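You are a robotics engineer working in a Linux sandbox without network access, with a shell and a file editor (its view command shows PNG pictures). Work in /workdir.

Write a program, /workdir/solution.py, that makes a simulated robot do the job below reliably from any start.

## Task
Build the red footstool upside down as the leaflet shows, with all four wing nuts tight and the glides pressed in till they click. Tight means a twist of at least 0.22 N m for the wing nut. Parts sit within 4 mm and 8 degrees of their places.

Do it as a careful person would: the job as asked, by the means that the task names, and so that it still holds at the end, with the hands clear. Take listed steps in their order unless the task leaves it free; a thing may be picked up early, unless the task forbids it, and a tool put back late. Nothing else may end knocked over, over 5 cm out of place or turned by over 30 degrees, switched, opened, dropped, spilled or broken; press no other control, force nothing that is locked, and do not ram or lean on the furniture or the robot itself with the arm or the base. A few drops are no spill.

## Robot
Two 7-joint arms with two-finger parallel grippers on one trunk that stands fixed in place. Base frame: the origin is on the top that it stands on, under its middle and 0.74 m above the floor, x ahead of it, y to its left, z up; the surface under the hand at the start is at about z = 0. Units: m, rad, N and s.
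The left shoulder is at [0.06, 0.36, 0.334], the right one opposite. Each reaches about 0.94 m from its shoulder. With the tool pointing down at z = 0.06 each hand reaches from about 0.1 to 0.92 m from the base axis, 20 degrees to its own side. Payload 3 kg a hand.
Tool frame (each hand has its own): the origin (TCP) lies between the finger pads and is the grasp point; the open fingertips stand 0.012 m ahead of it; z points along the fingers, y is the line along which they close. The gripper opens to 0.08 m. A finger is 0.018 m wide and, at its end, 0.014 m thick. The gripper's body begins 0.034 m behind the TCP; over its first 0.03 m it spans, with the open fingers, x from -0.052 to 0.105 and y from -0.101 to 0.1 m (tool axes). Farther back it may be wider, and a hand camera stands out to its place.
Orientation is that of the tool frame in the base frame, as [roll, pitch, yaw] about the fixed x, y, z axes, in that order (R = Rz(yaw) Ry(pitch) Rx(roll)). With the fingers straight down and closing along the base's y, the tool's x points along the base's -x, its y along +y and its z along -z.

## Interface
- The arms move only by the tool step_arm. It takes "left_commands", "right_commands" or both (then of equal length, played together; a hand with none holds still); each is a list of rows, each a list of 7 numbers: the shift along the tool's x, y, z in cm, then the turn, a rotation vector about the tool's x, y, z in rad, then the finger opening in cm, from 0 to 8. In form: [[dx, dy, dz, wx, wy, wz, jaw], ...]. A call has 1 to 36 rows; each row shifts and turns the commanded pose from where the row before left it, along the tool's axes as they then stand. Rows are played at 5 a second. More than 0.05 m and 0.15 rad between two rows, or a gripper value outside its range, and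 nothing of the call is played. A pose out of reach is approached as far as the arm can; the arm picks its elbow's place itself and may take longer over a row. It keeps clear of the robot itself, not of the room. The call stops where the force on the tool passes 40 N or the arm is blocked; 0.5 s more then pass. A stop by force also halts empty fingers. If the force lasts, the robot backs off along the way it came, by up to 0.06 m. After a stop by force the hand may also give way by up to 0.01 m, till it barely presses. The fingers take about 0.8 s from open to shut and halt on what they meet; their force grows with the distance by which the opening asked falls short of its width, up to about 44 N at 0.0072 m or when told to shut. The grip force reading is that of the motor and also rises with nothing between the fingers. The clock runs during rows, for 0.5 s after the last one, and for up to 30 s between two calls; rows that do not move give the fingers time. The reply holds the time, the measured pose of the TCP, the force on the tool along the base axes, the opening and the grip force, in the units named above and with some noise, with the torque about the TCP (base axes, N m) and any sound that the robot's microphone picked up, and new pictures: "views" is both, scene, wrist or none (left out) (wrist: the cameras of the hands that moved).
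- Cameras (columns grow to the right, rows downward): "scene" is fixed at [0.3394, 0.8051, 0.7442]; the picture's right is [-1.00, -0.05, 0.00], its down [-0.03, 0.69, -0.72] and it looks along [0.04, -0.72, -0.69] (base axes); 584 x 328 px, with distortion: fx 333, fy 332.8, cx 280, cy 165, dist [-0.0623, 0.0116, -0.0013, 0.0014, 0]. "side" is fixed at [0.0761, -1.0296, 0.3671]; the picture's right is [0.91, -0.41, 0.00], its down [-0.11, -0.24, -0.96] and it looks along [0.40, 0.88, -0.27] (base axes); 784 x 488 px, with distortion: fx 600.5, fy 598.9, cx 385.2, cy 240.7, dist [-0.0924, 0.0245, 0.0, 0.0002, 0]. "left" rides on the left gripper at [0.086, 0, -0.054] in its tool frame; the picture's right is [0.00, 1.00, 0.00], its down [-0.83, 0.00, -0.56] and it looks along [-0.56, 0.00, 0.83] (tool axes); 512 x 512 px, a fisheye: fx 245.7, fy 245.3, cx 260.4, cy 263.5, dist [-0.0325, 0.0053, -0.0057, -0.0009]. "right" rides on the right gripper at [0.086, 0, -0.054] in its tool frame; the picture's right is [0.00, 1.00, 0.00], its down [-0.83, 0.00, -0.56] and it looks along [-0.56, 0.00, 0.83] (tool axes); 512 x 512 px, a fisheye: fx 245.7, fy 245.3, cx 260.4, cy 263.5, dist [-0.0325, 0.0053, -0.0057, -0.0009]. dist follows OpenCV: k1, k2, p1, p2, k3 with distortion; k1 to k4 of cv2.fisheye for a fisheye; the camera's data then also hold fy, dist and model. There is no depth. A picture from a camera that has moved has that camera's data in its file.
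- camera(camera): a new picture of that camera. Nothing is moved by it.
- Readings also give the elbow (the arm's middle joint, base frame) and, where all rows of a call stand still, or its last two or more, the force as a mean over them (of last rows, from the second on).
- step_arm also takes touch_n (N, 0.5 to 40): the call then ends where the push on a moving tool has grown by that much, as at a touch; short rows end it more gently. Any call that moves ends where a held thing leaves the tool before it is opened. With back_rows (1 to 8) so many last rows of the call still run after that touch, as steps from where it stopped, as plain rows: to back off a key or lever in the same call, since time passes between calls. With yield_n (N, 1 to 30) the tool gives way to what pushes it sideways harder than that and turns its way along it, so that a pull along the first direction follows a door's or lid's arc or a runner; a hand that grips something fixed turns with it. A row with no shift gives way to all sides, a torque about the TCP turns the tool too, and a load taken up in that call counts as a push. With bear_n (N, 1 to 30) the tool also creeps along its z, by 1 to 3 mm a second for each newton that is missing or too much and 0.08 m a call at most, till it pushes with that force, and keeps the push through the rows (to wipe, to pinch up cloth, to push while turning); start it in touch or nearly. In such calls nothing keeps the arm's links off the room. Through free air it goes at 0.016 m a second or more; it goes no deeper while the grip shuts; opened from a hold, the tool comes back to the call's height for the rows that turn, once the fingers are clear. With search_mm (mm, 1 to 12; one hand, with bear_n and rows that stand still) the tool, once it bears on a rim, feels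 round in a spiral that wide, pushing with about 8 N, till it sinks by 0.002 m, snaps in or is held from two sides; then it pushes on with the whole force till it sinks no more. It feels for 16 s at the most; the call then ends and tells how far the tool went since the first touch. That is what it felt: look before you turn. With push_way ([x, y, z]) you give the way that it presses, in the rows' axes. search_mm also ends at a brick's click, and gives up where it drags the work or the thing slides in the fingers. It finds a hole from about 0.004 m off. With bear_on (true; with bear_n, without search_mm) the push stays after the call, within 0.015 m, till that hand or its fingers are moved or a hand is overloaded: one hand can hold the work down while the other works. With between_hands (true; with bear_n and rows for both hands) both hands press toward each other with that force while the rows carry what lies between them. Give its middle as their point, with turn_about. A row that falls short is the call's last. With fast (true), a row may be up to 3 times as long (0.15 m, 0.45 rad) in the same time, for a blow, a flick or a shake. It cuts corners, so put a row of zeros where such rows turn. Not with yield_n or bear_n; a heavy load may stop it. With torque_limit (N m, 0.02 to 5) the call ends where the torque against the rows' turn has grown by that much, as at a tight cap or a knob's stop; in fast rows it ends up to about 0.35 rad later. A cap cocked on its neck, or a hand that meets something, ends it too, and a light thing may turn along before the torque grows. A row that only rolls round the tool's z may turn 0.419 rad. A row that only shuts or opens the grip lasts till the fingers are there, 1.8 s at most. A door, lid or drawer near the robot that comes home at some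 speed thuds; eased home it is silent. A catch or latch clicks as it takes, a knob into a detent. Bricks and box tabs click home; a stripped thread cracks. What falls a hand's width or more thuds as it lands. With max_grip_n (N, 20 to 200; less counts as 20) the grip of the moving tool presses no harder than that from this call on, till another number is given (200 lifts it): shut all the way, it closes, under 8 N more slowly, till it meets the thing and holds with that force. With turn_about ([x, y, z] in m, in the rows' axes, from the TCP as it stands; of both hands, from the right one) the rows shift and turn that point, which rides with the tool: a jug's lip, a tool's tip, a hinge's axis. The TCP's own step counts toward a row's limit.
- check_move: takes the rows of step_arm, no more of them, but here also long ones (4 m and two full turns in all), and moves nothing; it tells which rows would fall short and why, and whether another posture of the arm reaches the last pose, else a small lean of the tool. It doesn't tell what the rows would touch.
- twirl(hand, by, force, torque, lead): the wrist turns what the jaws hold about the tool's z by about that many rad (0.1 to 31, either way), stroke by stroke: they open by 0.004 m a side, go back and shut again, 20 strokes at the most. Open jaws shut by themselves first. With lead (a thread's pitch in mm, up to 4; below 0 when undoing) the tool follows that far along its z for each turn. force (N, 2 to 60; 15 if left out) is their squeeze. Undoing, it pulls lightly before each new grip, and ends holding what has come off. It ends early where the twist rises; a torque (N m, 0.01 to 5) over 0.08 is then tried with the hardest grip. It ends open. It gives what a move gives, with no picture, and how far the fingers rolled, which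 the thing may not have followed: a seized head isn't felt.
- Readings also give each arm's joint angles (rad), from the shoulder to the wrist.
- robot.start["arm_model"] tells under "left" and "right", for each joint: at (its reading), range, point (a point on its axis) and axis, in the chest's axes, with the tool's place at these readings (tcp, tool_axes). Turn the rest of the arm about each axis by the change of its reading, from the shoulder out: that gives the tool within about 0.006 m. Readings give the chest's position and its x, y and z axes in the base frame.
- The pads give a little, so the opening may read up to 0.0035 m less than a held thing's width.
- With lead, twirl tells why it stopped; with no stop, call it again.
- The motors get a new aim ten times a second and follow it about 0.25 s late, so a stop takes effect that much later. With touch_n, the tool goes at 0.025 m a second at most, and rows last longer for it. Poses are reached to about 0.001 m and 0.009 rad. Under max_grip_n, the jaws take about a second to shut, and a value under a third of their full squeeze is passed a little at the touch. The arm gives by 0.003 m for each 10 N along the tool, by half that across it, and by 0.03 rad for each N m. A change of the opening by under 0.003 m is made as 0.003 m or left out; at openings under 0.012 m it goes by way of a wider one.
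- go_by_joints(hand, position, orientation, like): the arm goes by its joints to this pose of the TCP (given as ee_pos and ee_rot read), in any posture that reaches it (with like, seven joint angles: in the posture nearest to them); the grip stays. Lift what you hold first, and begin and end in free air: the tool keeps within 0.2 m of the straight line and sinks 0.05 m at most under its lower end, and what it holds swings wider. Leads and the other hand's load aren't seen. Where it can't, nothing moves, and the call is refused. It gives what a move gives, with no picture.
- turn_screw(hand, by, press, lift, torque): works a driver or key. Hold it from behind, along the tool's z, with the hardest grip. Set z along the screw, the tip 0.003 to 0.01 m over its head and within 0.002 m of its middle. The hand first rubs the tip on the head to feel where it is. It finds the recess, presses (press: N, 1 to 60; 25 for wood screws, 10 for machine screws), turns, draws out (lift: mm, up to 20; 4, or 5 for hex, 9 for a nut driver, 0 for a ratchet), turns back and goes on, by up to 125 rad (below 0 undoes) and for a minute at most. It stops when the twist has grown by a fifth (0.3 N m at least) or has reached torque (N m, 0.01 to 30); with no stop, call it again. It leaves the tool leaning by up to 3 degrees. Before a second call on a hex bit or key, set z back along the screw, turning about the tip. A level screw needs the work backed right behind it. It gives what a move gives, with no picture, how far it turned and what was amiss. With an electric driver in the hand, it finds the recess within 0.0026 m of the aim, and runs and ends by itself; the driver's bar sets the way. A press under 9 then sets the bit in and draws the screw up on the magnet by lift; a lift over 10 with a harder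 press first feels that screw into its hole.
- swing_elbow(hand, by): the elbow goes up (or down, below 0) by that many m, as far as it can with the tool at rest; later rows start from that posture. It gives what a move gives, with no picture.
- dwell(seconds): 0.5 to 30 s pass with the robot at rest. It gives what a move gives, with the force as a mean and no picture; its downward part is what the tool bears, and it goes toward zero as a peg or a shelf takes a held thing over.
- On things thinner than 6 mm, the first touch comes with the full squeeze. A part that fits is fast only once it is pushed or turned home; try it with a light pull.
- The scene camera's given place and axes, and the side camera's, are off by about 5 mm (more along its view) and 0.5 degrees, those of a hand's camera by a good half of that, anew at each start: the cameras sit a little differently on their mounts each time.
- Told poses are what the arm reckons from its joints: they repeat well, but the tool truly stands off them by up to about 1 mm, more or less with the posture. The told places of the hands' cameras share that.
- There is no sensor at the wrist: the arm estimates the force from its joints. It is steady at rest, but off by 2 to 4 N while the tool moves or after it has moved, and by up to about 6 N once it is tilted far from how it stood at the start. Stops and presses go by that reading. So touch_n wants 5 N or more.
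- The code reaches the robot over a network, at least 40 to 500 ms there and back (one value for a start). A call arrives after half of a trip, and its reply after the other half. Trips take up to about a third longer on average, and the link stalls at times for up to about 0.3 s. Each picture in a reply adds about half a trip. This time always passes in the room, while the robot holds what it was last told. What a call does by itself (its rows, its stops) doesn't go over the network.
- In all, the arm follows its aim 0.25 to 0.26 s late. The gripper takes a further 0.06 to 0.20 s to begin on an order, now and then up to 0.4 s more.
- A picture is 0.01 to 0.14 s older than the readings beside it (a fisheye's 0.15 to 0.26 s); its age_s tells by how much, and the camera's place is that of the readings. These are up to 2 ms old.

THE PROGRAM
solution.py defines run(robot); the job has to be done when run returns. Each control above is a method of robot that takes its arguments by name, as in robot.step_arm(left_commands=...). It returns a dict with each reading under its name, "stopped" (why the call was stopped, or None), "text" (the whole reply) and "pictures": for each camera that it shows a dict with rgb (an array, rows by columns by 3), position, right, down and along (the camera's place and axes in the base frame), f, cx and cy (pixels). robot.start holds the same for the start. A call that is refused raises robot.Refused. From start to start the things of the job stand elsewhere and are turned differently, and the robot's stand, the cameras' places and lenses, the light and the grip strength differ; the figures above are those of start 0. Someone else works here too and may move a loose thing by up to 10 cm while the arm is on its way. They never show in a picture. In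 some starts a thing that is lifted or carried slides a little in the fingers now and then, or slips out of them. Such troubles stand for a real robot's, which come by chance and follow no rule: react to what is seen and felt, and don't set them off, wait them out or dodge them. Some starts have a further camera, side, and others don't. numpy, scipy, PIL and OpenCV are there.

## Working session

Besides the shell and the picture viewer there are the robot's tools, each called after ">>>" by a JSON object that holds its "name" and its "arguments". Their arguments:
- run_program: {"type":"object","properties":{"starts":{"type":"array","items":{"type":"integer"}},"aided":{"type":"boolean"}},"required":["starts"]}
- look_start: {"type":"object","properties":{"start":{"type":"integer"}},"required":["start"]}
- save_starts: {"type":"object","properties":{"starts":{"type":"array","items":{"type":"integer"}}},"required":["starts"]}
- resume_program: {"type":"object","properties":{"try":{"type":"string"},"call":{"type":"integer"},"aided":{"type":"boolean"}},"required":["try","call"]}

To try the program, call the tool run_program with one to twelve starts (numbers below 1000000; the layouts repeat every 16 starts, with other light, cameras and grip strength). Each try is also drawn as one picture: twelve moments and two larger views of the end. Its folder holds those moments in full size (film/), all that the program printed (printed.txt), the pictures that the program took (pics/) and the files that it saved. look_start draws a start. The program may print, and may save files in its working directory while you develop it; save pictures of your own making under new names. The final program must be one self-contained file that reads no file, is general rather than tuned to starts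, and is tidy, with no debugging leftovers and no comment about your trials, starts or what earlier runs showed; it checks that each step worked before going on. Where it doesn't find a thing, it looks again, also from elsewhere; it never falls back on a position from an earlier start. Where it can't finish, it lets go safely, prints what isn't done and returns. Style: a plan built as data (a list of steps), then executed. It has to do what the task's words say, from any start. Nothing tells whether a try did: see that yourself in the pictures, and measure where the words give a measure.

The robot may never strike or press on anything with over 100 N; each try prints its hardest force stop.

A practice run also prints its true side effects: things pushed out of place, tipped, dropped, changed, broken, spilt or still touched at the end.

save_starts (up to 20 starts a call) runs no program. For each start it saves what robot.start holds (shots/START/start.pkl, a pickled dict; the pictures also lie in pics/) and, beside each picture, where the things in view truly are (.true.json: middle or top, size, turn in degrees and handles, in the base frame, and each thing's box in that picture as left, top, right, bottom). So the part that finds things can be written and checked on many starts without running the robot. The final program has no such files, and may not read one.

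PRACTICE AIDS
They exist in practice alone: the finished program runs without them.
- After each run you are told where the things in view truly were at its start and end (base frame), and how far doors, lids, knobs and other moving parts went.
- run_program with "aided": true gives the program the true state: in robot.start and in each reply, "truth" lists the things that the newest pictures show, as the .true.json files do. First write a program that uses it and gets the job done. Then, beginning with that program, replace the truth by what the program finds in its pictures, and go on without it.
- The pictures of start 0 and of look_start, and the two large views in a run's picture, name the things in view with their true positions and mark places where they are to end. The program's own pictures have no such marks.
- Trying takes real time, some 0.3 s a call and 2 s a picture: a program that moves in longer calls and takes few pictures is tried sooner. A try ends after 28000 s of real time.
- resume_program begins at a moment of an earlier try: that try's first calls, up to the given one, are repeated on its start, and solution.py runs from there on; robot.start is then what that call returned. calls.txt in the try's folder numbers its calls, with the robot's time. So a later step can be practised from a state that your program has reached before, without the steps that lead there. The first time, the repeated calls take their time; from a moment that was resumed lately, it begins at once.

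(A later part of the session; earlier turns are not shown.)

```bash
cd /workdir && cat src/30* src/40*
```

```text
# ---------------------------------------------------------------- clearances and paths

BASE_BALLS = np.array([(0, 0, 0.03, 0.075), (0, 0, 0.09, 0.068), (-0.08, 0, 0.03, 0.09), (0, 0, 0.15, 0.06),
                       (0, 0, 0.21, 0.06)])
HAND_BALLS = np.array([(0, -0.07, -0.07, 0.05), (0, 0, -0.07, 0.055), (0, 0.07, -0.07, 0.05), (0.085, 0, -0.065, 0.03),
                       (0, -0.04, -0.01, 0.028), (0, 0.04, -0.01, 0.028)])
FAR = 0.04          # clearances are told up to here
OWN_MARGIN = 0.028  # kept from the robot itself on top of any other margin
WALL = 0.86


class Room:
    """What one arm has to keep clear of, while the other stands still."""

    def __init__(self, arm, other, bodies):
        self.chain, self.refused = arm.chain, arm.refused
        clouds = [apply(b.T, b.shape.cloud) for b in bodies]
        self.clouds = [(body, cloud, cloud.min(0), cloud.max(0)) for body, cloud in zip(bodies, clouds)]
        self.tree = cKDTree(np.concatenate(clouds), balanced_tree=False)
        frames = other.chain.frames(other.q)
        bases = [BASE_BALLS[:, :3] + a.chain.shoulder * (1, 1, 0) for a in (arm, other)]
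        self.balls = np.concatenate(bases + [other.chain.balls(frames), apply(frames[7], HAND_BALLS[:, :3])])
        self.radii = np.concatenate([BASE_BALLS[:, 3], BASE_BALLS[:, 3], BALL_RADIUS, HAND_BALLS[:, 3]])

    def around_tool(self, T, solids, but=(), table=0.0):
        """The clearance of solids that ride on the tool from all things but some, and from the table, eased by table."""
        corners = apply(T, solids.corners)
        least = min(FAR, corners[:, 2].min() + table, WALL - corners[:, 0].max())
        low, high = corners.min(0) - FAR, corners.max(0) + FAR
        near = [cloud for body, cloud, begin, end in self.clouds if body not in but and (begin < high).all() and (end > low).all()]
        return min(least, solids.nearest(apply(inv(T), np.concatenate(near)))) if near else least

    def around_arm(self, postures, solids):
        """The clearance of the links from things, and of the links and the tool from the robot itself."""
        frames = self.chain.frames(postures)
        balls, tools = self.chain.balls(frames), inv(frames[:, 7])
        moving, near_end, far_end = BALL_LINK > 1, BALL_LINK < 2, BALL_LINK > 3
        things = self.tree.query(balls[:, moving], distance_upper_bound=0.07 + FAR)[0]
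        things = np.minimum(things, np.minimum(balls[:, moving, 2], WALL - balls[:, moving, 0])) - BALL_RADIUS[moving]
        fixed = np.concatenate([np.broadcast_to(self.balls, (len(balls),) + self.balls.shape), balls[:, near_end]], 1)
        radii = np.concatenate([self.radii, BALL_RADIUS[near_end]])
        far = norm(balls[:, far_end, None] - fixed[:, None]) - BALL_RADIUS[far_end, None] - radii
        elbow = norm(balls[:, moving & ~far_end, None] - self.balls) - BALL_RADIUS[moving & ~far_end, None] - self.radii
        tool = solids.distance(apply(tools, fixed).reshape(-1, 3)).reshape(len(balls), -1) - radii
        own = np.minimum.reduce([far.min((1, 2)), elbow.min((1, 2)), tool.min(1)]) - OWN_MARGIN
        return np.minimum(things.min(1), own).clip(max=FAR)

    def around(self, postures, solids):
        tools = self.chain.frames(postures)[:, 7]
        return np.minimum(self.around_arm(postures, solids), [self.around_tool(T, solids) for T in tools])

    def shaft(self, T, high, solids, but=()):
        """What the tightness of the tool's way straight down by high to T costs; at T itself it may all but touch."""
        least = FAR * (self.around_tool(T, solids, but, 0.008) > 0.0003)
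        for height in np.linspace(0.006, high, int(high / 0.02) + 2):
            if least > 0.002:
                least = min(least, self.around_tool(raised(T, height), solids, but, 0.008))
        return 1.5 * max(0, 1 - least / 0.012) ** 2 if least > 0.002 else np.inf

    def posture(self, T, high, solids, near):
        """The cost of the best posture from which the tool goes straight down by high to T, and that posture."""
        postures = self.chain.postures(T, 48)
        postures = postures[self.chain.slack(postures) > 0.06]
        if not len(postures):
            return np.inf, None
        costs = 0.6 * (1 - self.chain.slack(postures) / 0.5).clip(0) ** 2 + 0.1 * np.abs(postures[:, 2]) + 0.03 * norm(postures - near)
        order = np.argsort(costs)
        order = np.concatenate([order[:12:2], order[12::max(1, len(order) // 10)]])
        way, miss = self.chain.follow(postures[order], [raised(T, h) for h in np.linspace(0, high, 5)])
        good = (miss < 0.001) & (self.chain.slack(way).min(1) > 0.05) & (np.abs(np.diff(way, axis=1)).max((1, 2)) < 0.2 + high)
        if not good.any():
            return np.inf, None
        way, costs = way[good], costs[order][good]
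        room = self.around_arm(way[:, ::2].reshape(-1, 7), solids).reshape(-1, 3).min(1)
        costs += 1.5 * (1 - room / 0.03).clip(0) ** 2 + 0.6 * (1 - self.chain.slack(way).min(1) / 0.3).clip(0) ** 2
        costs[room < 0.002] = np.inf
        return costs.min(), way[costs.argmin(), -1]

    def free_between(self, a, b, solids, margins):
        """Whether the move by joints from posture a to b is one that the robot takes, and keeps its margins."""
        if any(np.abs(move - (a, b)).max() < 0.15 for move in self.refused):
            return False
        tools = self.chain.frames(np.linspace(a, b, 9))[:, 7]
        length = norm(np.diff(apply(tools, solids.corners), axis=0)).sum(0).max()
        shares = np.linspace(0, 1, int(length / 0.025) + 3)
        postures = a + shares[:, None] * (b - a)
        tools = self.chain.frames(postures)[:, 7]
        places = tools[:, :3, 3]
        if norm(places - np.linspace(places[0], places[-1], len(places))).max() > 0.17 \
                or places[:, 2].min() < places[[0, -1], 2].min() - 0.04:
            return False
        need = np.minimum(margins[0] + shares * length * 0.15, margins[1] + (1 - shares) * length * 0.15).clip(max=0.025)
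        if (self.around_arm(postures, solids) < need - 0.01).any():
            return False
        return all(self.around_tool(tools[k], solids) >= need[k] for k in np.argsort(np.abs(shares - 0.5)))

    def stations(self, start, goal, rng, count):
        """Postures to pass through: above the two ends, in the open, and at random."""
        out = []
        for q, other in ((start, goal), (goal, start)):
            T = self.chain.frames(q)[7]
            outward = unit((T[:3, 3] - self.chain.shoulder) * (1, 1, 0))
            stretch = 0.5 - norm((T[:3, 3] - self.chain.shoulder)[:2])
            for height, share in itertools.product((0.08, 0.17, 0.28), (0, 0.6)):
                way = [pose((Z * height + outward * stretch * share) * s) @ T for s in np.linspace(0.2, 1, 5)]
                out.append(self.chain.follow(q, way)[0][-1])
            out += [np.append(station[:6], other[6]) for station in out[-4:]]
        out += [a + s * (b - a) for a, b in zip(out[:6], out[10:16]) for s in (0.33, 0.67)]
        for _ in range(count):
            out.append(start + rng.random() * (goal - start) + rng.normal(size=7) * (0.4, 0.4, 0.4, 0.4, 0.5, 0.5, 0.5))
        out = np.array(out)
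        return out[self.chain.slack(out) > 0.03]

    def path(self, start, goal, solids, rng):
        """Postures that lead to the goal by free moves of the joints, or None."""
        ends = (self.around(np.array([start, goal]), solids) - 0.002).clip(max=0.025)
        if self.free_between(start, goal, solids, ends):
            return [goal]
        for count in (0, 60, 200):
            stations = self.stations(start, goal, rng, count)
            room = self.around(stations, solids)
            nodes = np.concatenate([[start, goal], stations[room > 0.015]])
            margins = np.concatenate([ends, (room[room > 0.015] - 0.002).clip(max=0.025)])
            cost, tried = np.abs(nodes[:, None] - nodes).max(-1) + 0.3 * norm(nodes[:, None] - nodes) + 0.7, set()
            cost[0, 1] = cost[1, 0] = 0
            while len(tried) < 150 + 3 * count:
                length, after = dijkstra(cost, indices=1, return_predecessors=True)
                if np.isinf(length[0]):
                    break
                route = [0]
                while route[-1] != 1:
                    route.append(after[route[-1]])
                for i, j in zip(route, route[1:]):
                    if (i, j) not in tried and not self.free_between(nodes[i], nodes[j], solids, margins[[i, j]]):
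                        cost[i, j] = cost[j, i] = 0
                    tried |= {(i, j), (j, i)}
                    if cost[i, j] == 0:
                        break
                else:
                    return list(nodes[route[1:]])
        return None


# ---------------------------------------------------------------- pictures

TONES = np.array([(1 / 3, 1 / 3, 1 / 3), (1, 0, -1), (1, -1, 0)], np.float32)  # brightness, warmth, redness
RIM = 250  # px; the fisheye's picture ends here


def ramp(value, low, high):
    return ((value - low) / (high - low)).clip(0, 1)


def likeness(colour, tones):
    """How far tones, with the table's brightness as 1, look like a colour."""
    light, warm, red = np.moveaxis(tones, -1, 0)
    warm, red = warm / (light + 0.1), red / (light + 0.1)
    if colour == 'wood':
        return ramp(warm, 0.12, 0.26) * ramp(red - 0.7 * warm, 0.04, -0.02)
    if colour == 'brass':
        return ramp(warm, 0.15, 0.35) * ramp(red - 0.41 * warm, 0.04, 0.0)
    if colour == 'red':
        return ramp(red, 0.15, 0.35) * ramp(red - 0.7 * warm, -0.02, 0.03)
    if colour == 'white':
        return ramp(light, 1.0, 1.3) * ramp(np.abs(warm), 0.3, 0.18)
    if colour == 'pale':
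        return ramp(np.abs(warm), 0.4, 0.25)
    return ramp(np.abs(warm) + np.abs(red), 0.16, 0.08) * ramp(light, 0.3, 0.5)  # grey


@dataclass
class Lens:
    """How a hand's camera truly sits, against where it is told to be, and its colour cast."""
    shift: np.ndarray = field(default_factory=lambda: np.zeros(6))
    gains: np.ndarray = field(default_factory=lambda: np.ones(3, np.float32))


class View:
    """One picture of a hand's camera, with what of the robot stands in the way."""

    def __init__(self, picture, lens, tool, opening, balls):
        self.rgb, self.lens, self.tool, self.balls = picture['rgb'], lens, tool, balls
        self.told = pose(picture['position'])
        left, _, right = np.linalg.svd(np.array([picture['right'], picture['down'], picture['along']]).T)
        self.told[:3, :3] = left @ right
        self.focus, self.centre = np.array([picture['f'], picture['fy']]), np.array([picture['cx'], picture['cy']])
        self.bend = np.append(picture['dist'][::-1], 1)
        self.hand = Solids(p for p in hand_solids(opening).pieces if p[0][0, 3] < 0.03).moved(tool)
        self.shift = np.zeros(6)
        self.develop()

    def develop(self):
        tones = (self.rgb * self.lens.gains) @ TONES.T
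        light, warm, _ = tones[40:330:4, 60:450:4].reshape(-1, 3).T
        grey = np.abs(warm) < 0.12 * light
        self.tones = tones / max(60, np.percentile(light[grey], 70) if grey.any() else 0)

    @property
    def T(self):
        shift = self.lens.shift + self.shift
        return self.told @ pose(shift[:3], shift[3:])

    def project(self, points):
        c = apply(inv(self.T), points)
        off = np.maximum(norm(c[..., :2]), 1e-9)
        angle = np.arctan2(off, c[..., 2]).clip(max=1.3)
        return self.centre + self.focus * c[..., :2] * (angle * np.polyval(self.bend, angle ** 2) / off)[..., None]

    def rays(self, pixels):
        flat = (pixels - self.centre) / self.focus
        angle = off = np.maximum(norm(flat), 1e-9)
        for _ in range(6):
            angle = (off / np.polyval(self.bend, angle ** 2)).clip(max=1.3)
        return np.concatenate([flat * (np.sin(angle) / off)[..., None], np.cos(angle)[..., None]], -1) @ self.T[:3, :3].T

    def read(self, pixels, image=None):
        image, flat = self.tones if image is None else image, np.float32(pixels).reshape(-1, 2)
        rows = np.resize(flat, (len(flat) // 1024 + 1, 1024, 2))
        values = cv2.remap(image, rows, None, cv2.INTER_LINEAR, borderMode=cv2.BORDER_REPLICATE)
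        return values.reshape(-1, *image.shape[2:])[:len(flat)].reshape(pixels.shape[:-1] + image.shape[2:])

    def depths(self, bodies):
        """How far the view reaches before it meets the robot or these bodies, for each square of 4 pixels."""
        eye, size = self.T[:3, 3], self.rgb.shape[0] // 4
        way = self.rays(np.mgrid[:size, :size][::-1].reshape(2, -1).T * 4 + 1.5)
        to = self.balls[:, :3] - eye
        along = way @ to.T
        hit = (norm(to) ** 2 - along ** 2 < self.balls[:, 3] ** 2) & (along > -self.balls[:, 3])
        depth = np.where(hit, along - self.balls[:, 3], 9).min(1)
        depth[self.hand.hides(eye + 0.25 * way, eye, 0.001)] = 0
        for body in bodies:
            cloud = apply(body.T, body.shape.cloud)
            column, row = (self.project(cloud) // 4).astype(int).clip(0, size - 1).T
            np.minimum.at(depth, row * size + column, norm(cloud - eye))
        depth[norm(np.mgrid[:size, :size].reshape(2, -1).T * 4 + 2 - 2.0 * size) > RIM] = 0
        return cv2.erode(np.float32(depth).reshape(size, size), np.ones((3, 3), np.uint8))

    def shows(self, points, bodies=(), grow=0.0):
        """Which points are in the picture, and hidden neither by the robot nor by these bodies."""
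        seen, eye = norm(self.project(points) - np.array(self.rgb.shape[1::-1]) / 2) < RIM, self.T[:3, 3]
        if not seen.any():
            return seen
        way, depth = unit(points - eye), norm(points - eye)

        def meet(spheres):
            to = spheres[:, :3] - eye
            along = way @ to.T
            return (norm(to) ** 2 - along ** 2 < spheres[:, 3] ** 2) & (along > -spheres[:, 3]), along - depth[:, None]

        hit, beyond = meet(self.balls)
        seen &= ~(hit & (beyond < 0)).any(1)
        seen[seen] = ~self.hand.hides(points[seen], eye, 0.001)
        spheres = np.array([(*b.middle, b.shape.radius + grow) for b in bodies]).reshape(-1, 4)
        hit, beyond = meet(spheres)
        hit &= beyond < spheres[:, 3]
        for k in np.flatnonzero(hit[seen].any(0)):
            test, into = seen & hit[:, k], inv(bodies[k].T)
            seen[test] = ~bodies[k].shape.solids.hides(apply(into, points[test]), apply(into, eye), grow)
        return seen


# ---------------------------------------------------------------- fitting models to the edges in pictures

class Trace:
    """The edges that a body should show in a view, and how strong the picture's edges are across each."""
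    STEP = 0.5

    def __init__(self, body, view, others, reach):
        self.body, self.view, shape, eye = body, view, body.shape, apply(inv(body.T), view.T[:3, 3])
        point, way, out, rim, colour = shape.lines(eye)
        across = unit(np.cross(way, eye - point))
        across *= np.where((across * out).sum(1) < 0, -1, 1)[:, None]
        keep = (norm(np.cross(way, unit(eye - point))) > 0.3) & ~shape.solids.hides(point + across * 3e-4 * rim[:, None], eye, -4e-4)
        keep[keep] = view.shows(apply(body.T, point[keep]), [b for b in others if b is not body], 5e-4)
        self.local, self.rim, colour = point[keep], rim[keep], colour[keep]
        self.points, way, across = apply(body.T, self.local), way[keep] @ body.T[:3, :3].T, across[keep] @ body.T[:3, :3].T
        self.pixels, ahead, aside = view.project(self.points + np.stack([0 * way, way, across]) * 1e-4)
        along = unit(ahead - self.pixels)
        self.normals = along[:, ::-1] * (1, -1)
        scale = ((aside - self.pixels) * self.normals).sum(1) / 1e-4
        self.normals *= np.sign(scale)[:, None]
        self.pull = across * np.abs(scale)[:, None]  # px across the edge for each metre that the point moves
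        self.offsets = np.arange(-reach, reach + 0.1, self.STEP)
        wide = np.arange(-reach - 2, reach + 2.1, self.STEP)
        tones = view.read(self.pixels[:, None, None] + wide[:, None, None] * self.normals[:, None, None]
                          + np.array([-1, 0, 1])[:, None] * along[:, None, None]).mean(2)
        self.inside, self.outside = tones[:, :-8], tones[:, 8:]
        level = tones[:, :, 0].mean(1, keepdims=True) + 0.25
        self.strength = norm(tones[:, 5:-3] - tones[:, 3:-5]) / level
        for name in set(colour) - {'any'}:
            inside, outside = self.inside[colour == name], self.outside[colour == name]
            if name == 'dark':
                proper = ramp((outside[..., 0] + 0.05) / (inside[..., 0] + 0.05), 1.0, 1.15)
            else:
                inside, outside = (likeness(shape.colour if name == 'own' else name, t) for t in (inside, outside))
                proper = inside * (1 - 0.6 * outside * (name != 'pale'))
            self.strength[colour == name] *= 0.15 + 0.85 * proper
        self.firm = np.where(colour == 'any', 0.5, 1.0)

    def __len__(self):
        return len(self.points)

    def by_body(self):
        """How the edges move across themselves as the body shifts and turns about its middle, in base axes."""
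        return np.hstack([self.pull, np.cross(self.points - self.body.middle, self.pull)])

    def by_camera(self):
        T = self.view.T
        return -np.hstack([self.pull @ T[:3, :3], np.cross(self.points - T[:3, 3], self.pull) @ T[:3, :3]])

    def peaks(self, width):
        """The likeliest edge near each sample: how far off it is, and how clear from 0 to 1."""
        s, rows = self.strength, np.arange(len(self))
        crest = (s[:, 1:-1] >= s[:, :-2]) & (s[:, 1:-1] > s[:, 2:])
        k = (crest * s[:, 1:-1] * np.exp(-0.5 * (self.offsets[1:-1] / width) ** 2)).argmax(1)
        a, b, c = (s[rows, k + i] for i in range(3))
        found = self.offsets[k + 1] + self.STEP * (0.5 * (a - c) / np.minimum(a - 2 * b + c, -1e-6)).clip(-1, 1)
        return found, crest[rows, k] * ramp(b, 0.03, 0.2)


def nudge(body, step):
    middle = body.middle
    body.T = pose(middle + step[:3], step[3:]) @ pose(-middle) @ body.T


def strayed(body, home):
    """The step that has led from the pose home to the body's."""
    return np.concatenate([body.middle - apply(home, body.shape.middle), rotvec(body.T @ inv(home))])


def leeway(shift, turn, axes=np.eye(3)):
    """Six steps (columns) by which a pose may be off: mm and degrees, along and about these axes."""
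    return np.kron(np.eye(2), axes[:3, :3]) * np.concatenate([np.ones(3) * shift * MM, np.ones(3) * turn * DEG])


def seek(body, views, others, free):
    """Moves the body to where its edges match best within about twice its leeway."""
    traces = [t for t in (Trace(body, v, others, 0) for v in views) if len(t)]
    if not traces:
        return
    reach = int(np.clip(2.2 * np.percentile(np.concatenate([norm(t.by_body() @ free) for t in traces]), 90), 3, 40))
    traces = [Trace(body, t.view, others, reach) for t in traces]
    moves = np.concatenate([t.by_body() @ free for t in traces]) / Trace.STEP
    strength = np.tanh(np.concatenate([t.strength for t in traces]) / 0.25)
    pick = np.random.default_rng(0).permutation(len(moves))[:300]
    moves, strength, rng = np.float32(moves[pick]), strength[pick], np.random.default_rng(1)
    trials, starts = np.vstack([np.zeros(6), rng.normal(size=(1500, 6))]), np.arange(len(pick)) * strength.shape[1]
    for spread in (0.4, 0.2, 0.1, 0.05, 0):
        blurred = ndimage.gaussian_filter1d(strength, max(1.0, spread * reach * 0.6), axis=1)
        blurred[:, [0, -1]] = blurred.mean()
        index = (np.float32(trials) @ moves.T + reach / Trace.STEP + 0.5).clip(0, strength.shape[1] - 1).astype(np.int32)
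        worth = blurred.ravel()[index + starts].mean(1) * (1 - 0.006 * (trials ** 2).sum(1))
        best = trials[np.argsort(-worth)[:25]]
        trials = np.vstack([best, np.repeat(best, 24, 0) + rng.normal(size=(600, 6)) * spread])
    nudge(body, free @ best[0])


def equations(trace, width):
    """Offsets of the picture's edges from the model's, and the weights that they deserve."""
    found, clear = trace.peaks(width)
    return found, clear * trace.firm / (1 + (found / (0.4 * width)) ** 2) ** 2


def fit(body, views, others, free, coarse=True):
    """Fits the body's pose to the views within its leeway; its score becomes the share of its outline that is seen."""
    home = body.T
    if coarse:
        seek(body, views, others, free)
    for width in (2.5, 1.8, 1.3, 1.3):
        traces = [t for t in (Trace(body, v, others, 4) for v in views) if len(t)]
        if not traces:
            body.score = 0.0
            return body
        views, J = [t.view for t in traces], np.concatenate([t.by_body() for t in traces]) @ free
        found, weight = np.hstack([equations(t, width) for t in traces])
        nudge(body, free @ np.linalg.solve(J.T * weight @ J + np.eye(6), J.T * weight @ found
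                                           - np.linalg.solve(free, strayed(body, home))))
    found, clear = np.hstack([t.peaks(1.3) for t in traces])
    worth = np.concatenate([t.firm ** 2 for t in traces])[:, None] \
        * (unit(np.concatenate([t.pull for t in traces])) @ body.T[:3, :3]) ** 2
    met, due = np.sqrt(clear) * ramp(np.abs(found), 1.5, 0.7) @ worth, worth.sum(0)
    overall = met.sum() / (due.sum() + 3)
    body.score = float(overall + ((met + 2 * overall) / (due + 2)).min()) / 2
    return body


def calibrate(bodies, views, others, widths=(4, 3, 2.5, 2, 1.5, 1.3, 1.3)):
    """Fits bodies that rest on the table and the places of the cameras together."""
    lenses, homes = list({id(v.lens): v.lens for v in views}.values()), [b.T for b in bodies]
    owners = bodies + lenses + views
    column = {id(owner): 6 * k + np.arange(6) for k, owner in enumerate(owners)}
    spread = np.concatenate([np.diag(leeway((5, 5, 0.1), (0.05, 0.05, 5)))] * len(bodies)
                            + [np.diag(leeway(4, 0.3))] * len(lenses) + [np.diag(leeway(0.1, 0.02))] * len(views))
    for width in widths:
        state = np.concatenate([strayed(b, home) for b, home in zip(bodies, homes)] + [o.shift for o in lenses + views])
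        H, g = np.diag(spread ** -2), -state / spread ** 2
        for body, view in itertools.product(bodies, views):
            trace = Trace(body, view, others, int(2 * width) + 1)
            if len(trace):
                found, weight = equations(trace, width)
                J = np.hstack([trace.by_body(), trace.by_camera(), trace.by_camera()])
                k = np.concatenate([column[id(owner)] for owner in (body, view.lens, view)])
                H[np.ix_(k, k)] += J.T * weight @ J
                g[k] += J.T * weight @ found
        steps = np.linalg.solve(H, g).reshape(-1, 6)
        for body, step in zip(bodies, steps):
            nudge(body, step)
        for owner, step in zip(lenses + views, steps[len(bodies):]):
            owner.shift = owner.shift + step


def balance(views):
    """Takes the colour cast out of one camera's views: the table is grey."""
    table = np.stack(np.meshgrid(np.arange(0.08, 0.56, 0.02), np.arange(-0.44, 0.45, 0.02), [0]), -1).reshape(-1, 3)
    colours = np.concatenate([v.read(v.project(table[v.shows(table)]), v.rgb) for v in views]) + 1.0
    casts = np.log(colours / colours.mean(1, keepdims=True))
    usual = norm(casts - np.median(casts, 0)) < 0.08
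    views[0].lens.gains = np.float32(np.exp(-np.median(casts[usual], 0)))
    for view in views:
        view.develop()
```

```bash
cd /workdir && cat src/45* src/50* src/60*
```

```text
# ---------------------------------------------------------------- finding things

class Hull:
    """For each cell of a region, how well it has a colour in all the views that show it."""

    def __init__(self, views, colour, known, region, pitch=0.003, strict=1.2):
        self.low, self.pitch = np.array(region[0]), pitch
        blocks = np.ceil((np.array(region[1]) - self.low) / pitch / 4).astype(int)
        masks, depths = [self.verdicts(v, colour, pitch) for v in views], [v.depths(known) for v in views]

        def poll(cells, judge, leave):
            votes = np.zeros((len(cells), 2))
            for view, mask, depth in zip(views, masks, depths):
                alive = np.flatnonzero(votes[:, 1] < leave)
                points = self.low + cells[alive] * pitch
                pixels, far = view.project(points), norm(points - view.T[:3, 3])
                column, row = (pixels // 4).astype(int).clip(0, len(depth) - 1).T
                votes[alive] += (far < depth[row, column] + 0.008)[:, None] * judge(view, mask, pixels, far)
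            return votes[:, 0] * (votes[:, 1] < leave), votes[:, 1]

        def nearby(view, mask, pixels, far):
            away = cv2.distanceTransform(np.uint8(mask[..., 1] > 0.5), cv2.DIST_L2, 3)
            near = view.read(pixels, away) * far < 3.2 * pitch * view.focus[0]
            return np.stack([near, ~near], 1)

        cells = np.indices(blocks).reshape(3, -1).T * 4
        cells = cells[poll(cells + 1.5, nearby, 1.5)[0] >= min(2, len(views))]
        cells = (cells[:, None] + np.indices((4, 4, 4)).reshape(3, -1).T).reshape(-1, 3)
        hits, misses = poll(cells, lambda view, mask, pixels, far: view.read(pixels, mask), 2.5 / strict)
        value = np.exp(-strict * misses) * ramp(hits, 0.6 if len(views) > 1 else 0, min(1.8, len(views)))
        self.grid = np.zeros(blocks * 4 + 2, np.uint8)
        self.grid[tuple(cells.T + 1)] = value * 255
        self.points = self.low + cells[value > 0.3] * pitch
        for body in known:
            self.clear(body)

    @staticmethod
    def verdicts(view, colour, pitch):
        """How far each pixel speaks for the colour and how far against it; glare speaks for nothing."""
        like, light = likeness(colour, view.tones), view.tones[..., 0]
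        if colour == 'white' and pitch < 0.005:
            like *= ramp(light * 100 / cv2.medianBlur(np.uint8((light * 100).clip(1, 255)), 61), 1.08, 1.2)
        glare = ramp(light, 1.25, 1.4) * (colour in ('wood', 'brass'))
        return np.float32(np.stack([like, (1 - like) * (1 - glare)], -1))

    def cells(self, points):
        cells = ((points - self.low) / self.pitch + 1.5).astype(np.int32)
        return tuple(cells[..., k].clip(0, self.grid.shape[k] - 1) for k in range(3))

    def clear(self, body, margin=0.003):
        near = np.flatnonzero(norm(self.points - body.middle) < body.shape.radius + margin)
        near = near[body.shape.solids.distance(apply(inv(body.T), self.points[near])) < margin]
        self.grid[self.cells(self.points[near])] = 0
        self.points = np.delete(self.points, near, 0)

    def match(self, turns, places, points):
        return self.grid[self.cells(np.einsum('nij,mj->nmi', turns, points, optimize=True) + places[:, None])].mean(1) / 255

    def propose(self, shape, probes, rests, rng, count=40000):
        """Poses at which the shape fills the hull best, one for each place; rests None allows any turn and height."""
        inside, outside = (p - shape.middle for p in probes)
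        if rests is None:
            points, turns = self.points, Rotation.random(count, rng).as_matrix()
        else:
            points, rest = self.points, np.array(rests)[rng.integers(len(rests), size=count)]
            turns = (spin(rng.uniform(0, 2 * np.pi, count)) @ rest)[:, :3, :3]
            heights = rest[:, 2, :3] @ shape.middle + rest[:, 2, 3]
            levels = np.unique((heights + turns[:, 2] @ inside[0]).round(3))
            points = points[np.abs(points[:, 2:] - levels).min(1) < 1.5 * self.pitch]
        if not len(points):
            return []
        places = points[rng.integers(len(points), size=count)] - turns @ inside[0]
        loose = np.ones(6) if rests is None else np.array([1, 1, 0, 0, 0, 1])
        if rests is not None:
            places[:, 2] = heights
        keep = np.argsort(0.5 * self.match(turns, places, outside[:8]) - self.match(turns, places, inside[:12]))[:2500]
        turns, places = turns[keep], places[keep]
        for spread in (0.006, 0.004, 0.003, 0.002, 0.001, 0):
            worth = self.match(turns, places, inside) - 0.7 * self.match(turns, places, outside)
            order, best = np.argsort(-worth), []
            while len(order) and len(best) < 10:
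                near = norm(places[order] - places[order[0]]) < 0.02
                best.append(order[near][:4 if spread else 1])
                order = order[~near]
            best = np.concatenate(best)
            steps = rng.normal(size=(len(best), 30, 6)) * loose * spread * (np.arange(30) > 0)[:, None]
            turns, places, worth = turns[best], places[best], worth[best]
            if spread:
                turns = Rotation.from_rotvec(steps[..., 3:].reshape(-1, 3) / shape.radius).as_matrix() @ np.repeat(turns, 30, 0)
                places = (places[:, None] + steps[..., :3]).reshape(-1, 3)
        return [pose(place, rotvec(turn)) @ pose(-shape.middle) for turn, place in zip(turns[worth > 0.25], places[worth > 0.25])]


def spread_out(points, count):
    """So many of the points, the first near their middle and each next as far from the others as can be."""
    chosen, far = [], -norm(points - points.mean(0))
    for k in range(count):
        chosen.append(points[far.argmax()])
        far = np.minimum(far if k else np.inf, norm(points - chosen[-1]))
    return np.array(chosen)


def probes_of(shape):
    """Points that have the shape's colour, and points next to them that have not."""
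    if shape is TOP:
        return [spread_out(np.array([e.point for e in outline(rectangle(x, y), FELT)]), 50) for x, y in ((283, 213), (255, 184))]
    if shape is LEAFLET:
        rims = [np.array([e.point for e in outline(rectangle(240 + d, 420 + d, 120), 0) if e.point[0] < 0.2]) for d in (-16, 30)]
        return [spread_out(apply(turned(Y, -60 * DEG), rim), 50) for rim in rims]
    if shape is GLIDE:
        return [np.concatenate([ring(count) * r + Z * z for count, r, z in rings]) * MM
                for rings in (((1, 0, 16), (6, 9, 19), (6, 9, 12), (5, 5, 20), (5, 6, 12)), ((12, 17, 16), (6, 9, 30), (6, 9, 2)))]
    inside, outside = shape.cloud - shape.normals * 0.0017, shape.cloud + shape.normals * 0.006
    return spread_out(inside[shape.solids.distance(inside) < -0.001], 50), spread_out(outside[shape.solids.distance(outside) > 0.005], 80)


def resting(shape, axis, angle):
    T = turned(axis, angle * DEG)
    return raised(T, -apply(T, shape.cloud)[:, 2].min())


UPRIGHT, ROUND = np.eye(4), range(0, 360, 30)
RESTS = {shape: [UPRIGHT] + [resting(shape, X, angle) for angle in angles] for shape, angles in (
    (LONG_RAIL, (90, -90, 180)), (NOTCHED_RAIL, (90, -90, 180)), (LONG_CLEAT, (90, -90)), (SHORT_CLEAT, (90, -90)), (NUT, (85, -85)))}
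RESTS[GLIDE] = [UPRIGHT] + [resting(GLIDE, Y, angle) for angle in (50, 90, 180)]
STOCK = {TOP: 1, LEAFLET: 1, PLATE: 1, LEG: 4, LONG_RAIL: 2, BAR: 1, LONG_CLEAT: 1, SHORT_CLEAT: 1, NOTCHED_RAIL: 2, NUT: 4, GLIDE: 4}
PROBES = {shape: probes_of(shape) for shape in STOCK}
ON_TABLE, ANYHOW = leeway((3, 3, 0.1), (0.05, 0.05, 3)), leeway(3, 4)


def on_table(body):
    """Whether the body lies on the table in one of its usual resting poses."""
    level = twins(body)[0][2]
    return any(np.abs((level - rest[2]) * (1, 1, 1, 10)).max() < 0.012 for rest in RESTS.get(body.shape, [UPRIGHT]))


def twins(body):
    """The poses that show the body just as it is."""
    if body.shape is GLIDE:
        level = body.T @ turned(Z, np.arctan2(-body.T[2, 1], -body.T[2, 0]))
        return [level @ turned(Z, a * DEG) for a in ROUND]
    if body.shape in (LONG_CLEAT, SHORT_CLEAT):
        return sorted([body.T, body.T @ at(z=CLEAT_TOP) @ turned(X, np.pi)], key=lambda T: -T[2, 2])
    return [body.T]


def overlap(a, b):
    """The share of one body's surface that lies well inside the other."""
    if norm(a.middle - b.middle) > a.shape.radius + b.shape.radius:
        return 0.0
    return max((q.shape.solids.distance(apply(inv(q.T) @ p.T, (p.shape.cloud - 0.002 * p.shape.normals)[::5])) < 0).mean()
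               for p, q in ((a, b), (b, a)))


def slot_shades(leg, views, others):
    """For each side of a leg's block, how much darker its middle is than its flanks, and how well that is seen."""
    shades, weights = np.zeros((2, 4))
    points = np.array([(BLOCK / 2 + 0.7, y, z) for y in (0, -12, 12) for z in np.linspace(SLOT_FOOT + 8, BLOCK_TOP - 5, 8)]) * MM
    for k, view in itertools.product(range(4), views):
        T = leg.T @ turned(Z, k * np.pi / 2)
        spots = apply(T, points)
        facing = unit(view.T[:3, 3] - spots[4]) @ T[:3, 0]
        if facing > 0.15:
            seen = view.shows(spots, [b for b in others if b is not leg] + [leg], -3e-4).reshape(3, -1).all(0)
            light = np.log(view.read(view.project(spots))[:, 0] + 0.05).reshape(3, -1)[:, seen]
            weight = facing * 0.3 / norm(view.T[:3, 3] - spots[4]) / 8
            shades[k] += weight * (light[1:].min(0) - light[0]).clip(-0.2, 0.5).sum()
            weights[k] += weight * seen.sum()
    return shades / np.maximum(weights, 1e-6), weights


def turn_to_slots(leg, views, others):
    """Turns a leg's model so that its slots lie where the dark stripes are; tells how sure that is."""
    shades, weights = slot_shades(leg, views, others)
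    evidence = (shades - 0.1).clip(-0.1, 0.1) / 0.1 * weights
    pairs = evidence + np.roll(evidence, -1)
    leg.T = leg.T @ turned(Z, pairs.argmax() * np.pi / 2)
    return np.diff(np.sort(pairs))[-1]


def settle(body, views, others, free):
    """Fits a newly found body, also turned over in the ways that leave its bulk the same."""
    fit(body, views, others, free)
    if body.shape is LEG:
        turn_to_slots(body, views, others)
        return fit(body, views, others, free, coarse=False)
    if body.shape in (LONG_RAIL, NOTCHED_RAIL) and free is ANYHOW:
        twin = Body(body.shape, body.T @ at(z=RAIL_TOP) @ turned(X, np.pi))
        return max(body, fit(twin, views, others, free, coarse=False), key=lambda b: b.score)
    return body


def table_ends(views):
    """The y at which the grey table ends on the right and on the left."""
    ys = np.arange(-0.9, 0.9, 0.01)
    spots = np.stack(np.meshgrid(np.arange(0.05, 0.6, 0.02), ys, [0]), -1).reshape(-1, 3)
    grey, shown = np.zeros((2, len(ys)))
    for view in views:
        seen = view.shows(spots)
        grey += (seen * likeness('grey', view.read(view.project(spots)))).reshape(len(ys), -1).sum(1)
        shown += seen.reshape(len(ys), -1).sum(1)
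    beyond = ndimage.median_filter(grey / (shown + 1), 5) < 0.25
    return max(ys[beyond & (ys < -0.4)], default=-0.9), min(ys[beyond & (ys > 0.4)], default=0.9)


def discover(shapes, views, bodies, fixed, region, rng, least):
    """Looks in the views for those things of these shapes that the bodies lack and adds them; gives the doubtful rest."""
    def lacking(shape):
        return STOCK[shape] - sum(b.shape is shape for b in bodies)

    def candidates(shape, rests):
        poses = hull.propose(shape, PROBES[shape], rests, rng)
        poses = [T for T in poses if all(np.greater(gap(T, R), (0.005, 0.15)).any() for R in tried)][:lacking(shape) + 1]
        tried.extend(poses)
        return [settle(Body(shape, T), views, bodies + fixed, ANYHOW if rests is None else ON_TABLE) for T in poses]

    doubtful = []
    for colour in dict.fromkeys(shape.colour for shape in shapes):
        kinds = [shape for shape in shapes if shape.colour == colour and lacking(shape)]
        large = TOP in kinds or LEAFLET in kinds
        hull = kinds and Hull(views, colour, bodies + fixed, region, *((0.005, 0.4) if large else ()))
        for upright, shape in itertools.product((True,) if large else (True, False), kinds):
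            tried = []
            for _ in range(STOCK[shape] + 1):
                modes = [[UPRIGHT]] if upright else [[rest] for rest in RESTS.get(shape, [UPRIGHT])] + [None]
                found = [body for rests in modes * (lacking(shape) > 0) for body in candidates(shape, rests)]
                for body in sorted(found, key=lambda b: -b.score - 0.06 * on_table(b)):
                    if lacking(shape) and all(overlap(body, b) < 0.15 for b in bodies):
                        if body.score > least + 0.15 * (upright and not large):
                            bodies.append(body)
                            hull.clear(body)
                        else:
                            doubtful.append(body)
    return [b for b in doubtful if lacking(b.shape) and all(overlap(b, other) < 0.15 for other in bodies)]


# ---------------------------------------------------------------- moving an arm

SPARE, LET_GO = 0.016, 0.008  # how much wider than a part the fingers are when they take it and when they leave it


class Trouble(Exception):
    """Something did not go as planned; the message tells what."""


class Arm:
    """One arm: its readings, what it holds, and its basic moves."""

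    def __init__(self, robot, hand):
        self.robot, self.hand, self.chain, self.lens = robot, hand, Chain(robot.start, hand), Lens()
        self.opening, self.held, self.in_hand, self.refused = 0.08, None, np.eye(4), []
        self.note(robot.start)
        self.aim = self.T    # the commanded pose
        self.ceiling = 0.0   # the height from which the tool last came straight down

    def note(self, reply):
        self.q, self.T = np.array(reply[self.hand + '_joint angles']), pose(reply[self.hand + '_ee_pos'])
        self.T[:3, :3] = Rotation.from_euler('xyz', reply[self.hand + '_ee_rot']).as_matrix()
        self.width, self.torque = reply[self.hand + '_gripper_width'], np.array(reply[self.hand + '_ft_torque'])
        if self.held:
            self.held.T = self.T @ self.in_hand
        return reply

    @property
    def solids(self):
        hand = hand_solids(max(self.width, self.opening))
        return hand + self.held.shape.solids.moved(self.in_hand) if self.held else hand

    @property
    def empty(self):
        return self.width < 0.0015

    def check_hold(self):
        if self.held and self.empty:
            raise Trouble(f'the {self.held.shape.name} slipped out of the fingers')

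    def play(self, poses, **options):
        """Takes the tool through these poses, a row or more for each; the last reply tells what stopped it."""
        poses = [between(A, B, share) for A, B in zip([self.aim] + poses, poses)
                 for share in np.linspace(0, 1, int(max(np.divide(gap(A, B), (0.045, 0.14)))) + 2)[1:]]
        for k in range(0, len(poses), 36):
            line = [self.aim] + poses[k:k + 36]
            rows = [[*(step[:3, 3] * 100).tolist(), *rotvec(step).tolist(), self.opening * 100]
                    for step in inv(np.array(line[:-1])) @ line[1:]]
            wanted = {'views': options.get('views', 'none') if k + 36 >= len(poses) else 'none'}
            reply = self.note(self.robot.step_arm(**{self.hand + '_commands': rows, **options, **wanted}))
            self.aim = line[-1]
            if reply['stopped']:
                self.aim = min((between(A, B, s) for A, B in zip(line, line[1:]) for s in np.linspace(0, 1, 11)),
                               key=lambda T: np.dot(gap(T, self.T), (1, 0.05)))
                break
        if np.greater(gap(self.aim, self.T), (0.003, 0.03)).any():
            self.aim = self.T
        self.check_hold()
        return reply

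    def move(self, goal, speed=0.1, **options):
        """Takes the tool straight to the goal, easing in and out unless it feels its way."""
        far, angle = gap(self.aim, goal)
        count = int(np.ceil(max(far / speed * 5, angle / 0.085, 1)))
        shares = np.arange(1, count + 1) / count
        shares = shares if 'touch_n' in options else (shares + shares ** 2 * (3 - 2 * shares)) / 2
        return self.play([between(self.aim, goal, s) for s in shares], **options)

    def reach(self, goal, speed=0.1, **options):
        """A move through free air, which has to arrive."""
        reply = self.move(goal, speed, **options)
        if not reply['stopped'] and np.greater(gap(self.T, goal), (0.0012, 0.01)).any():
            self.aim = self.T
            reply = self.move(goal, speed, **options)
        if reply['stopped'] or np.greater(gap(self.T, goal), (0.004, 0.03)).any():
            raise Trouble(f"the {self.hand} hand {'met something' if reply['stopped'] else 'fell short'}")

    def feel(self, goal):
        """A move close to things, which has to arrive without a touch."""
        self.reach(goal, 0.025, touch_n=10)

    def rise(self):
        if self.ceiling > self.aim[2, 3] + 0.002:
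            self.reach(raised(self.aim, self.ceiling - self.aim[2, 3]), 0.08)

    def fingers(self, opening):
        if opening != self.opening:
            self.opening = min(float(opening), 0.08)
            self.play([self.aim])

    def let_go(self):
        self.held = None
        self.fingers(self.width + LET_GO + 0.001)

    def swing(self, q):
        """Goes by the joints to a posture; tells whether the arm is there, and notes a move that it will not make."""
        T = self.chain.frames(q)[7]
        try:
            reply = self.note(self.robot.go_by_joints(hand=self.hand, position=T[:3, 3].tolist(), like=q.tolist(),
                                                      orientation=Rotation.from_matrix(T[:3, :3]).as_euler('xyz').tolist()))
        except self.robot.Refused:
            self.refused.append(np.array([self.q, q]))
            return False
        arrived = not reply['stopped'] and gap(self.T, T)[0] < 0.01
        self.aim, self.ceiling = T if arrived else self.T, self.T[2, 3]
        self.check_hold()
        if not arrived:
            raise Trouble(f'the {self.hand} arm was stopped on its way')
        return norm(np.subtract(*self.chain.balls(self.chain.frames(np.array([self.q, q])))))[BALL_LINK > 1].max() < 0.03


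# ---------------------------------------------------------------- grasps, and the choice of a way to move a part

class Grasp(NamedTuple):
    T: np.ndarray   # the tool's pose in the part's frame
    width: float
    cost: float = 0.0


TIPS = np.array([(-9, 0, 12), (9, 0, 12), (-9, 0, -8), (9, 0, -8)]) * MM


def grasps(rest, width, points, depths=(0,), yaws=(0, 180), steepest=70, floors=(1, 3), cost=0.0):
    """Grasps at points (x, z in mm) of a part that rests in this pose, raised to keep the fingertips over a floor."""
    out = []
    for (x, z), depth, yaw, pitch in itertools.product(points, depths, yaws, range(-steepest, steepest + 1, 10)):
        T = hand_down(apply(rest, (x * MM, 0, z * MM)), yaw * DEG, pitch * DEG) @ at(z=-depth)
        lifts = list(dict.fromkeys(max(0, floor - apply(T, TIPS)[:, 2].min() / MM) for floor in floors))
        out += [Grasp(inv(rest) @ raised(T, lift * MM), width * MM, cost + depth / 30 + abs(lift - lifts[0]) / 10) for lift in lifts]
    return out


def along(z, *xs):
    return [(x, z) for x in sorted({s * x for x in xs for s in (-1, 1)})]


def rail_grasps(rail, xs, end):
    upright, *flat, inverted = RESTS[rail]
    return grasps(upright, RAIL, along(41, *xs), (0, 5, 10)) + grasps(inverted, RAIL, along(8, 0, 35)) \
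        + [g for rest in flat for g in grasps(rest, RAIL_TOP, along(RAIL_TOP / 2, xs[0], end))]


def cleat_grasps(cleat, end):
    upright, *on_edge = RESTS[cleat]
    return grasps(upright, CLEAT, along(6, 0, 12, 20, 26, 32, end)) \
        + [g for rest in on_edge for g in grasps(rest, CLEAT_TOP, along(6, 0, end), (6,))]


GRASPS = {
    LEG: grasps(UPRIGHT, BEAD, [(0, 169)], (0, 5), ROUND, 90) + grasps(UPRIGHT, 27, [(0, 100)], (0, 4), ROUND, 90, cost=0.2),
    LONG_RAIL: rail_grasps(LONG_RAIL, (0, 15, 22, 28, 35), 70),
    NOTCHED_RAIL: rail_grasps(NOTCHED_RAIL, (30, 34, 38, 42), 40),
    LONG_CLEAT: cleat_grasps(LONG_CLEAT, 95),
    SHORT_CLEAT: cleat_grasps(SHORT_CLEAT, 65),
    NUT: grasps(UPRIGHT, 13.5, [(0, 7)]) + grasps(UPRIGHT, 13.5, [(0, 7)], yaws=(-20, 20, 160, 200), cost=0.4)
    + [g for rest in RESTS[NUT] for g in grasps(rest, WINGS, [(0, 15)], yaws=(90, 270), cost=0.8)],
    GLIDE: grasps(UPRIGHT, CAP, [(0, 16)], (0, 4), steepest=90, floors=(12, 9))
    + grasps(RESTS[GLIDE][-1], CAP, [(0, 16)]) + grasps(RESTS[GLIDE][-1], STEM, [(0, 5)], floors=(11,), cost=0.3),
}
HOVER = 0.065  # a part is looked at from this far above its grasp
REGRASP = 2.5  # what it costs to set a part down on the way


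@dataclass(eq=False)
class Site:
    """A pose where a part is taken or left, the height from which the hand comes, and how far the part falls by itself."""
    T: np.ndarray
    high: float = HOVER
    drop: float = 0.0
    cost: float = 0.0
    body: Body = None
    seat: object = None


class Stop(NamedTuple):
    """A site, and the posture above it from which a hand with a certain grasp comes down by high."""
    site: Site
    posture: np.ndarray
    high: float


class Move(NamedTuple):
    cost: float
    arm: Arm
    grasp: Grasp
    start: Stop
    goal: Stop


class Access:
    """What it costs each hand to come to each of some sites with each grasp: guessed at first, worked out on demand."""

    def __init__(self, planner, sites, spare):
        self.planner, self.sites, self.spare, self.stops = planner, sites, spare, {}
        self.cost = np.stack([planner.guess(raised(site.T, site.drop)) + site.cost for site in sites], -1)
        self.open = np.ones(self.cost.shape, np.float32)

    def work_out(self, a, g, s):
        planner, site, grasp = self.planner, self.sites[s], self.planner.grasps[g]
        arm, part = planner.arms[a], apply(raised(site.T, site.drop), planner.shape.cloud)
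        T, opening = raised(site.T, site.drop) @ grasp.T, grasp.width + self.spare
        high = site.high - site.drop + max(0, part[:, 2].max() - T[2, 3] - 0.01)
        hand, but = hand_solids(opening), [site.body] if site.body else planner.bodies
        key = T[:3].round(4).tobytes(), round(high, 3), opening, site.body
        if key not in planner.shafts:
            clear = all(hand.nearest(apply(inv(raised(T, h)), part)) > 0.001 for h in np.arange(0, high, 0.017))
            planner.shafts[key] = planner.rooms[arm].shaft(T, high, hand_solids(opening, grasp.width), but) if clear else np.inf
        if planner.shafts[key] == np.inf:
            self.cost[:, g, s] = np.inf
            return 1
        if (arm, key) not in planner.postures:
            planner.postures[arm, key] = planner.rooms[arm].posture(T, high, hand, arm.q)
        cost, posture = planner.postures[arm, key]
        self.cost[a, g, s] += cost + planner.shafts[key]
        self.open[a, g, s], self.stops[a, g, s] = 0, Stop(site, posture, high)
        return 5


class Planner:
    """Finds the hands and grasps that bring one of some like parts to a goal, if need be by setting it down in between."""

    def __init__(self, rooms, active, bodies, mishaps):
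        self.rooms, self.arms, self.active, self.bodies, self.mishaps = rooms, list(rooms), active, bodies, mishaps
        self.shape, self.shafts, self.postures = bodies[0].shape, {}, {}
        self.grasps = GRASPS[self.shape] + [Grasp(inv(active.in_hand), active.width + 0.001)] * bool(active.held)
        self.tools, widths, self.costs = map(np.array, zip(*self.grasps))
        corners = {width: hand_solids(width + SPARE).corners for width in set(widths)}
        self.corners = np.float32(apply(self.tools, np.array([corners[width] for width in widths])))
        self.levers = self.shape.cloud.mean(0) - self.tools[:, :3, 3]
        self.first = Access(self, [Site(T, cost=0.3 * (1 - b.score), body=b) for b in bodies for T in twins(b)], SPARE)
        self.first.cost += [[[0.3 * (arm is not active)]] for arm in self.arms]
        if active.held:
            held = self.arms.index(active), len(self.grasps) - 1, 0
            self.first.cost[:] = np.inf
            self.first.cost[held], self.first.open[held], self.first.stops[held] = 0, 0, None

    def guess(self, T):
        """What each grasp of a part in this pose is likely to cost each hand."""
        tools = T @ self.tools
        tilt = np.arccos(-tools[:, 2, 2].clip(-1, 1))
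        cost = 0.6 * tilt + 0.4 * tilt ** 2 + 0.15 * (tools[:, 2, 0] < -0.4) + 3 * np.abs(tools[:, 2, 1]) + 8 * norm(self.levers @ T[:2, :3].T)
        for mishap in self.mishaps:
            cost += np.exp(-(norm(tools[:, :3, 3] - mishap[:3, 3]) / 0.015) ** 2 - ((tools - mishap)[:, :3, :3] ** 2).sum((1, 2)) / 0.3)
        fine = (tilt < 1.7) & (np.abs(tools[:, 2, 1]) < 0.6)
        fine[fine] = (self.corners[fine] @ np.float32(T[2, :3])).min(1) + T[2, 3] > 0.0003
        spans = np.array([norm(tools[:, :2, 3] - 0.2 * tools[:, :2, 2] - arm.chain.shoulder[:2]) for arm in self.arms])
        return np.float32(np.where(fine & (spans < 0.84), cost + np.abs(spans - 0.5) + 12 * (0.34 - spans).clip(0), np.inf))

    def cheapest(self, moves, doubt):
        """The cheapest chain of moves as far as is known, with doubt added for each end that is only guessed."""
        reach, trail = 0.0, []
        for take, leave in moves:
            taken = take.cost + doubt * take.open + reach
            left = ((taken.min(2) + np.float32(self.costs))[..., None] + leave.cost + doubt * leave.open).reshape(-1, len(leave.sites))
            reach = left.min(0)
            trail.append((take, leave, taken, left))
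        s, ends = reach.argmin(), []
        for take, leave, taken, left in trail[::-1]:
            a, g = np.unravel_index(left[:, s].argmin(), taken.shape[:2])
            ends = [(take, (a, g, taken[a, g].argmin())), (leave, (a, g, s))] + ends
            s = ends[0][1][2]
        return reach.min() + REGRASP * (len(moves) - 1), ends

    def route(self, moves, limit=np.inf):
        """The first move of a good chain, given as pairs of accesses for taking and leaving, or None."""
        effort = 0
        while effort < 4000:
            cost, ends = self.cheapest(moves, 0.35 + effort / 400)
            guessed = [(access, index) for access, index in ends[-1:] + ends[:-1] if access.open[index]]
            if cost - len(guessed) * effort / 400 >= limit:
                return None
            if not guessed:
                (take, start), (leave, goal) = ends[:2]
                return Move(cost, self.arms[start[0]], self.grasps[start[1]], take.stops[start], leave.stops[goal])
            effort += guessed[0][0].work_out(*guessed[0][1])
        return None

    def best(self, goals, spots):
        """The first move towards one of the goals; spots gives the sites where the part may be set down."""
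        last = Access(self, goals, LET_GO)
        move = self.route([(self.first, last)])
        sites = spots() if not move or move.cost > 2 * REGRASP + 1 else []
        if sites:
            down, up = Access(self, sites, LET_GO), Access(self, [Site(site.T) for site in sites], SPARE)
            move = self.route([(self.first, down), (up, last)], move.cost if move else np.inf) or move \
                or self.route([(self.first, down), (up, down), (up, last)])
        return move
```

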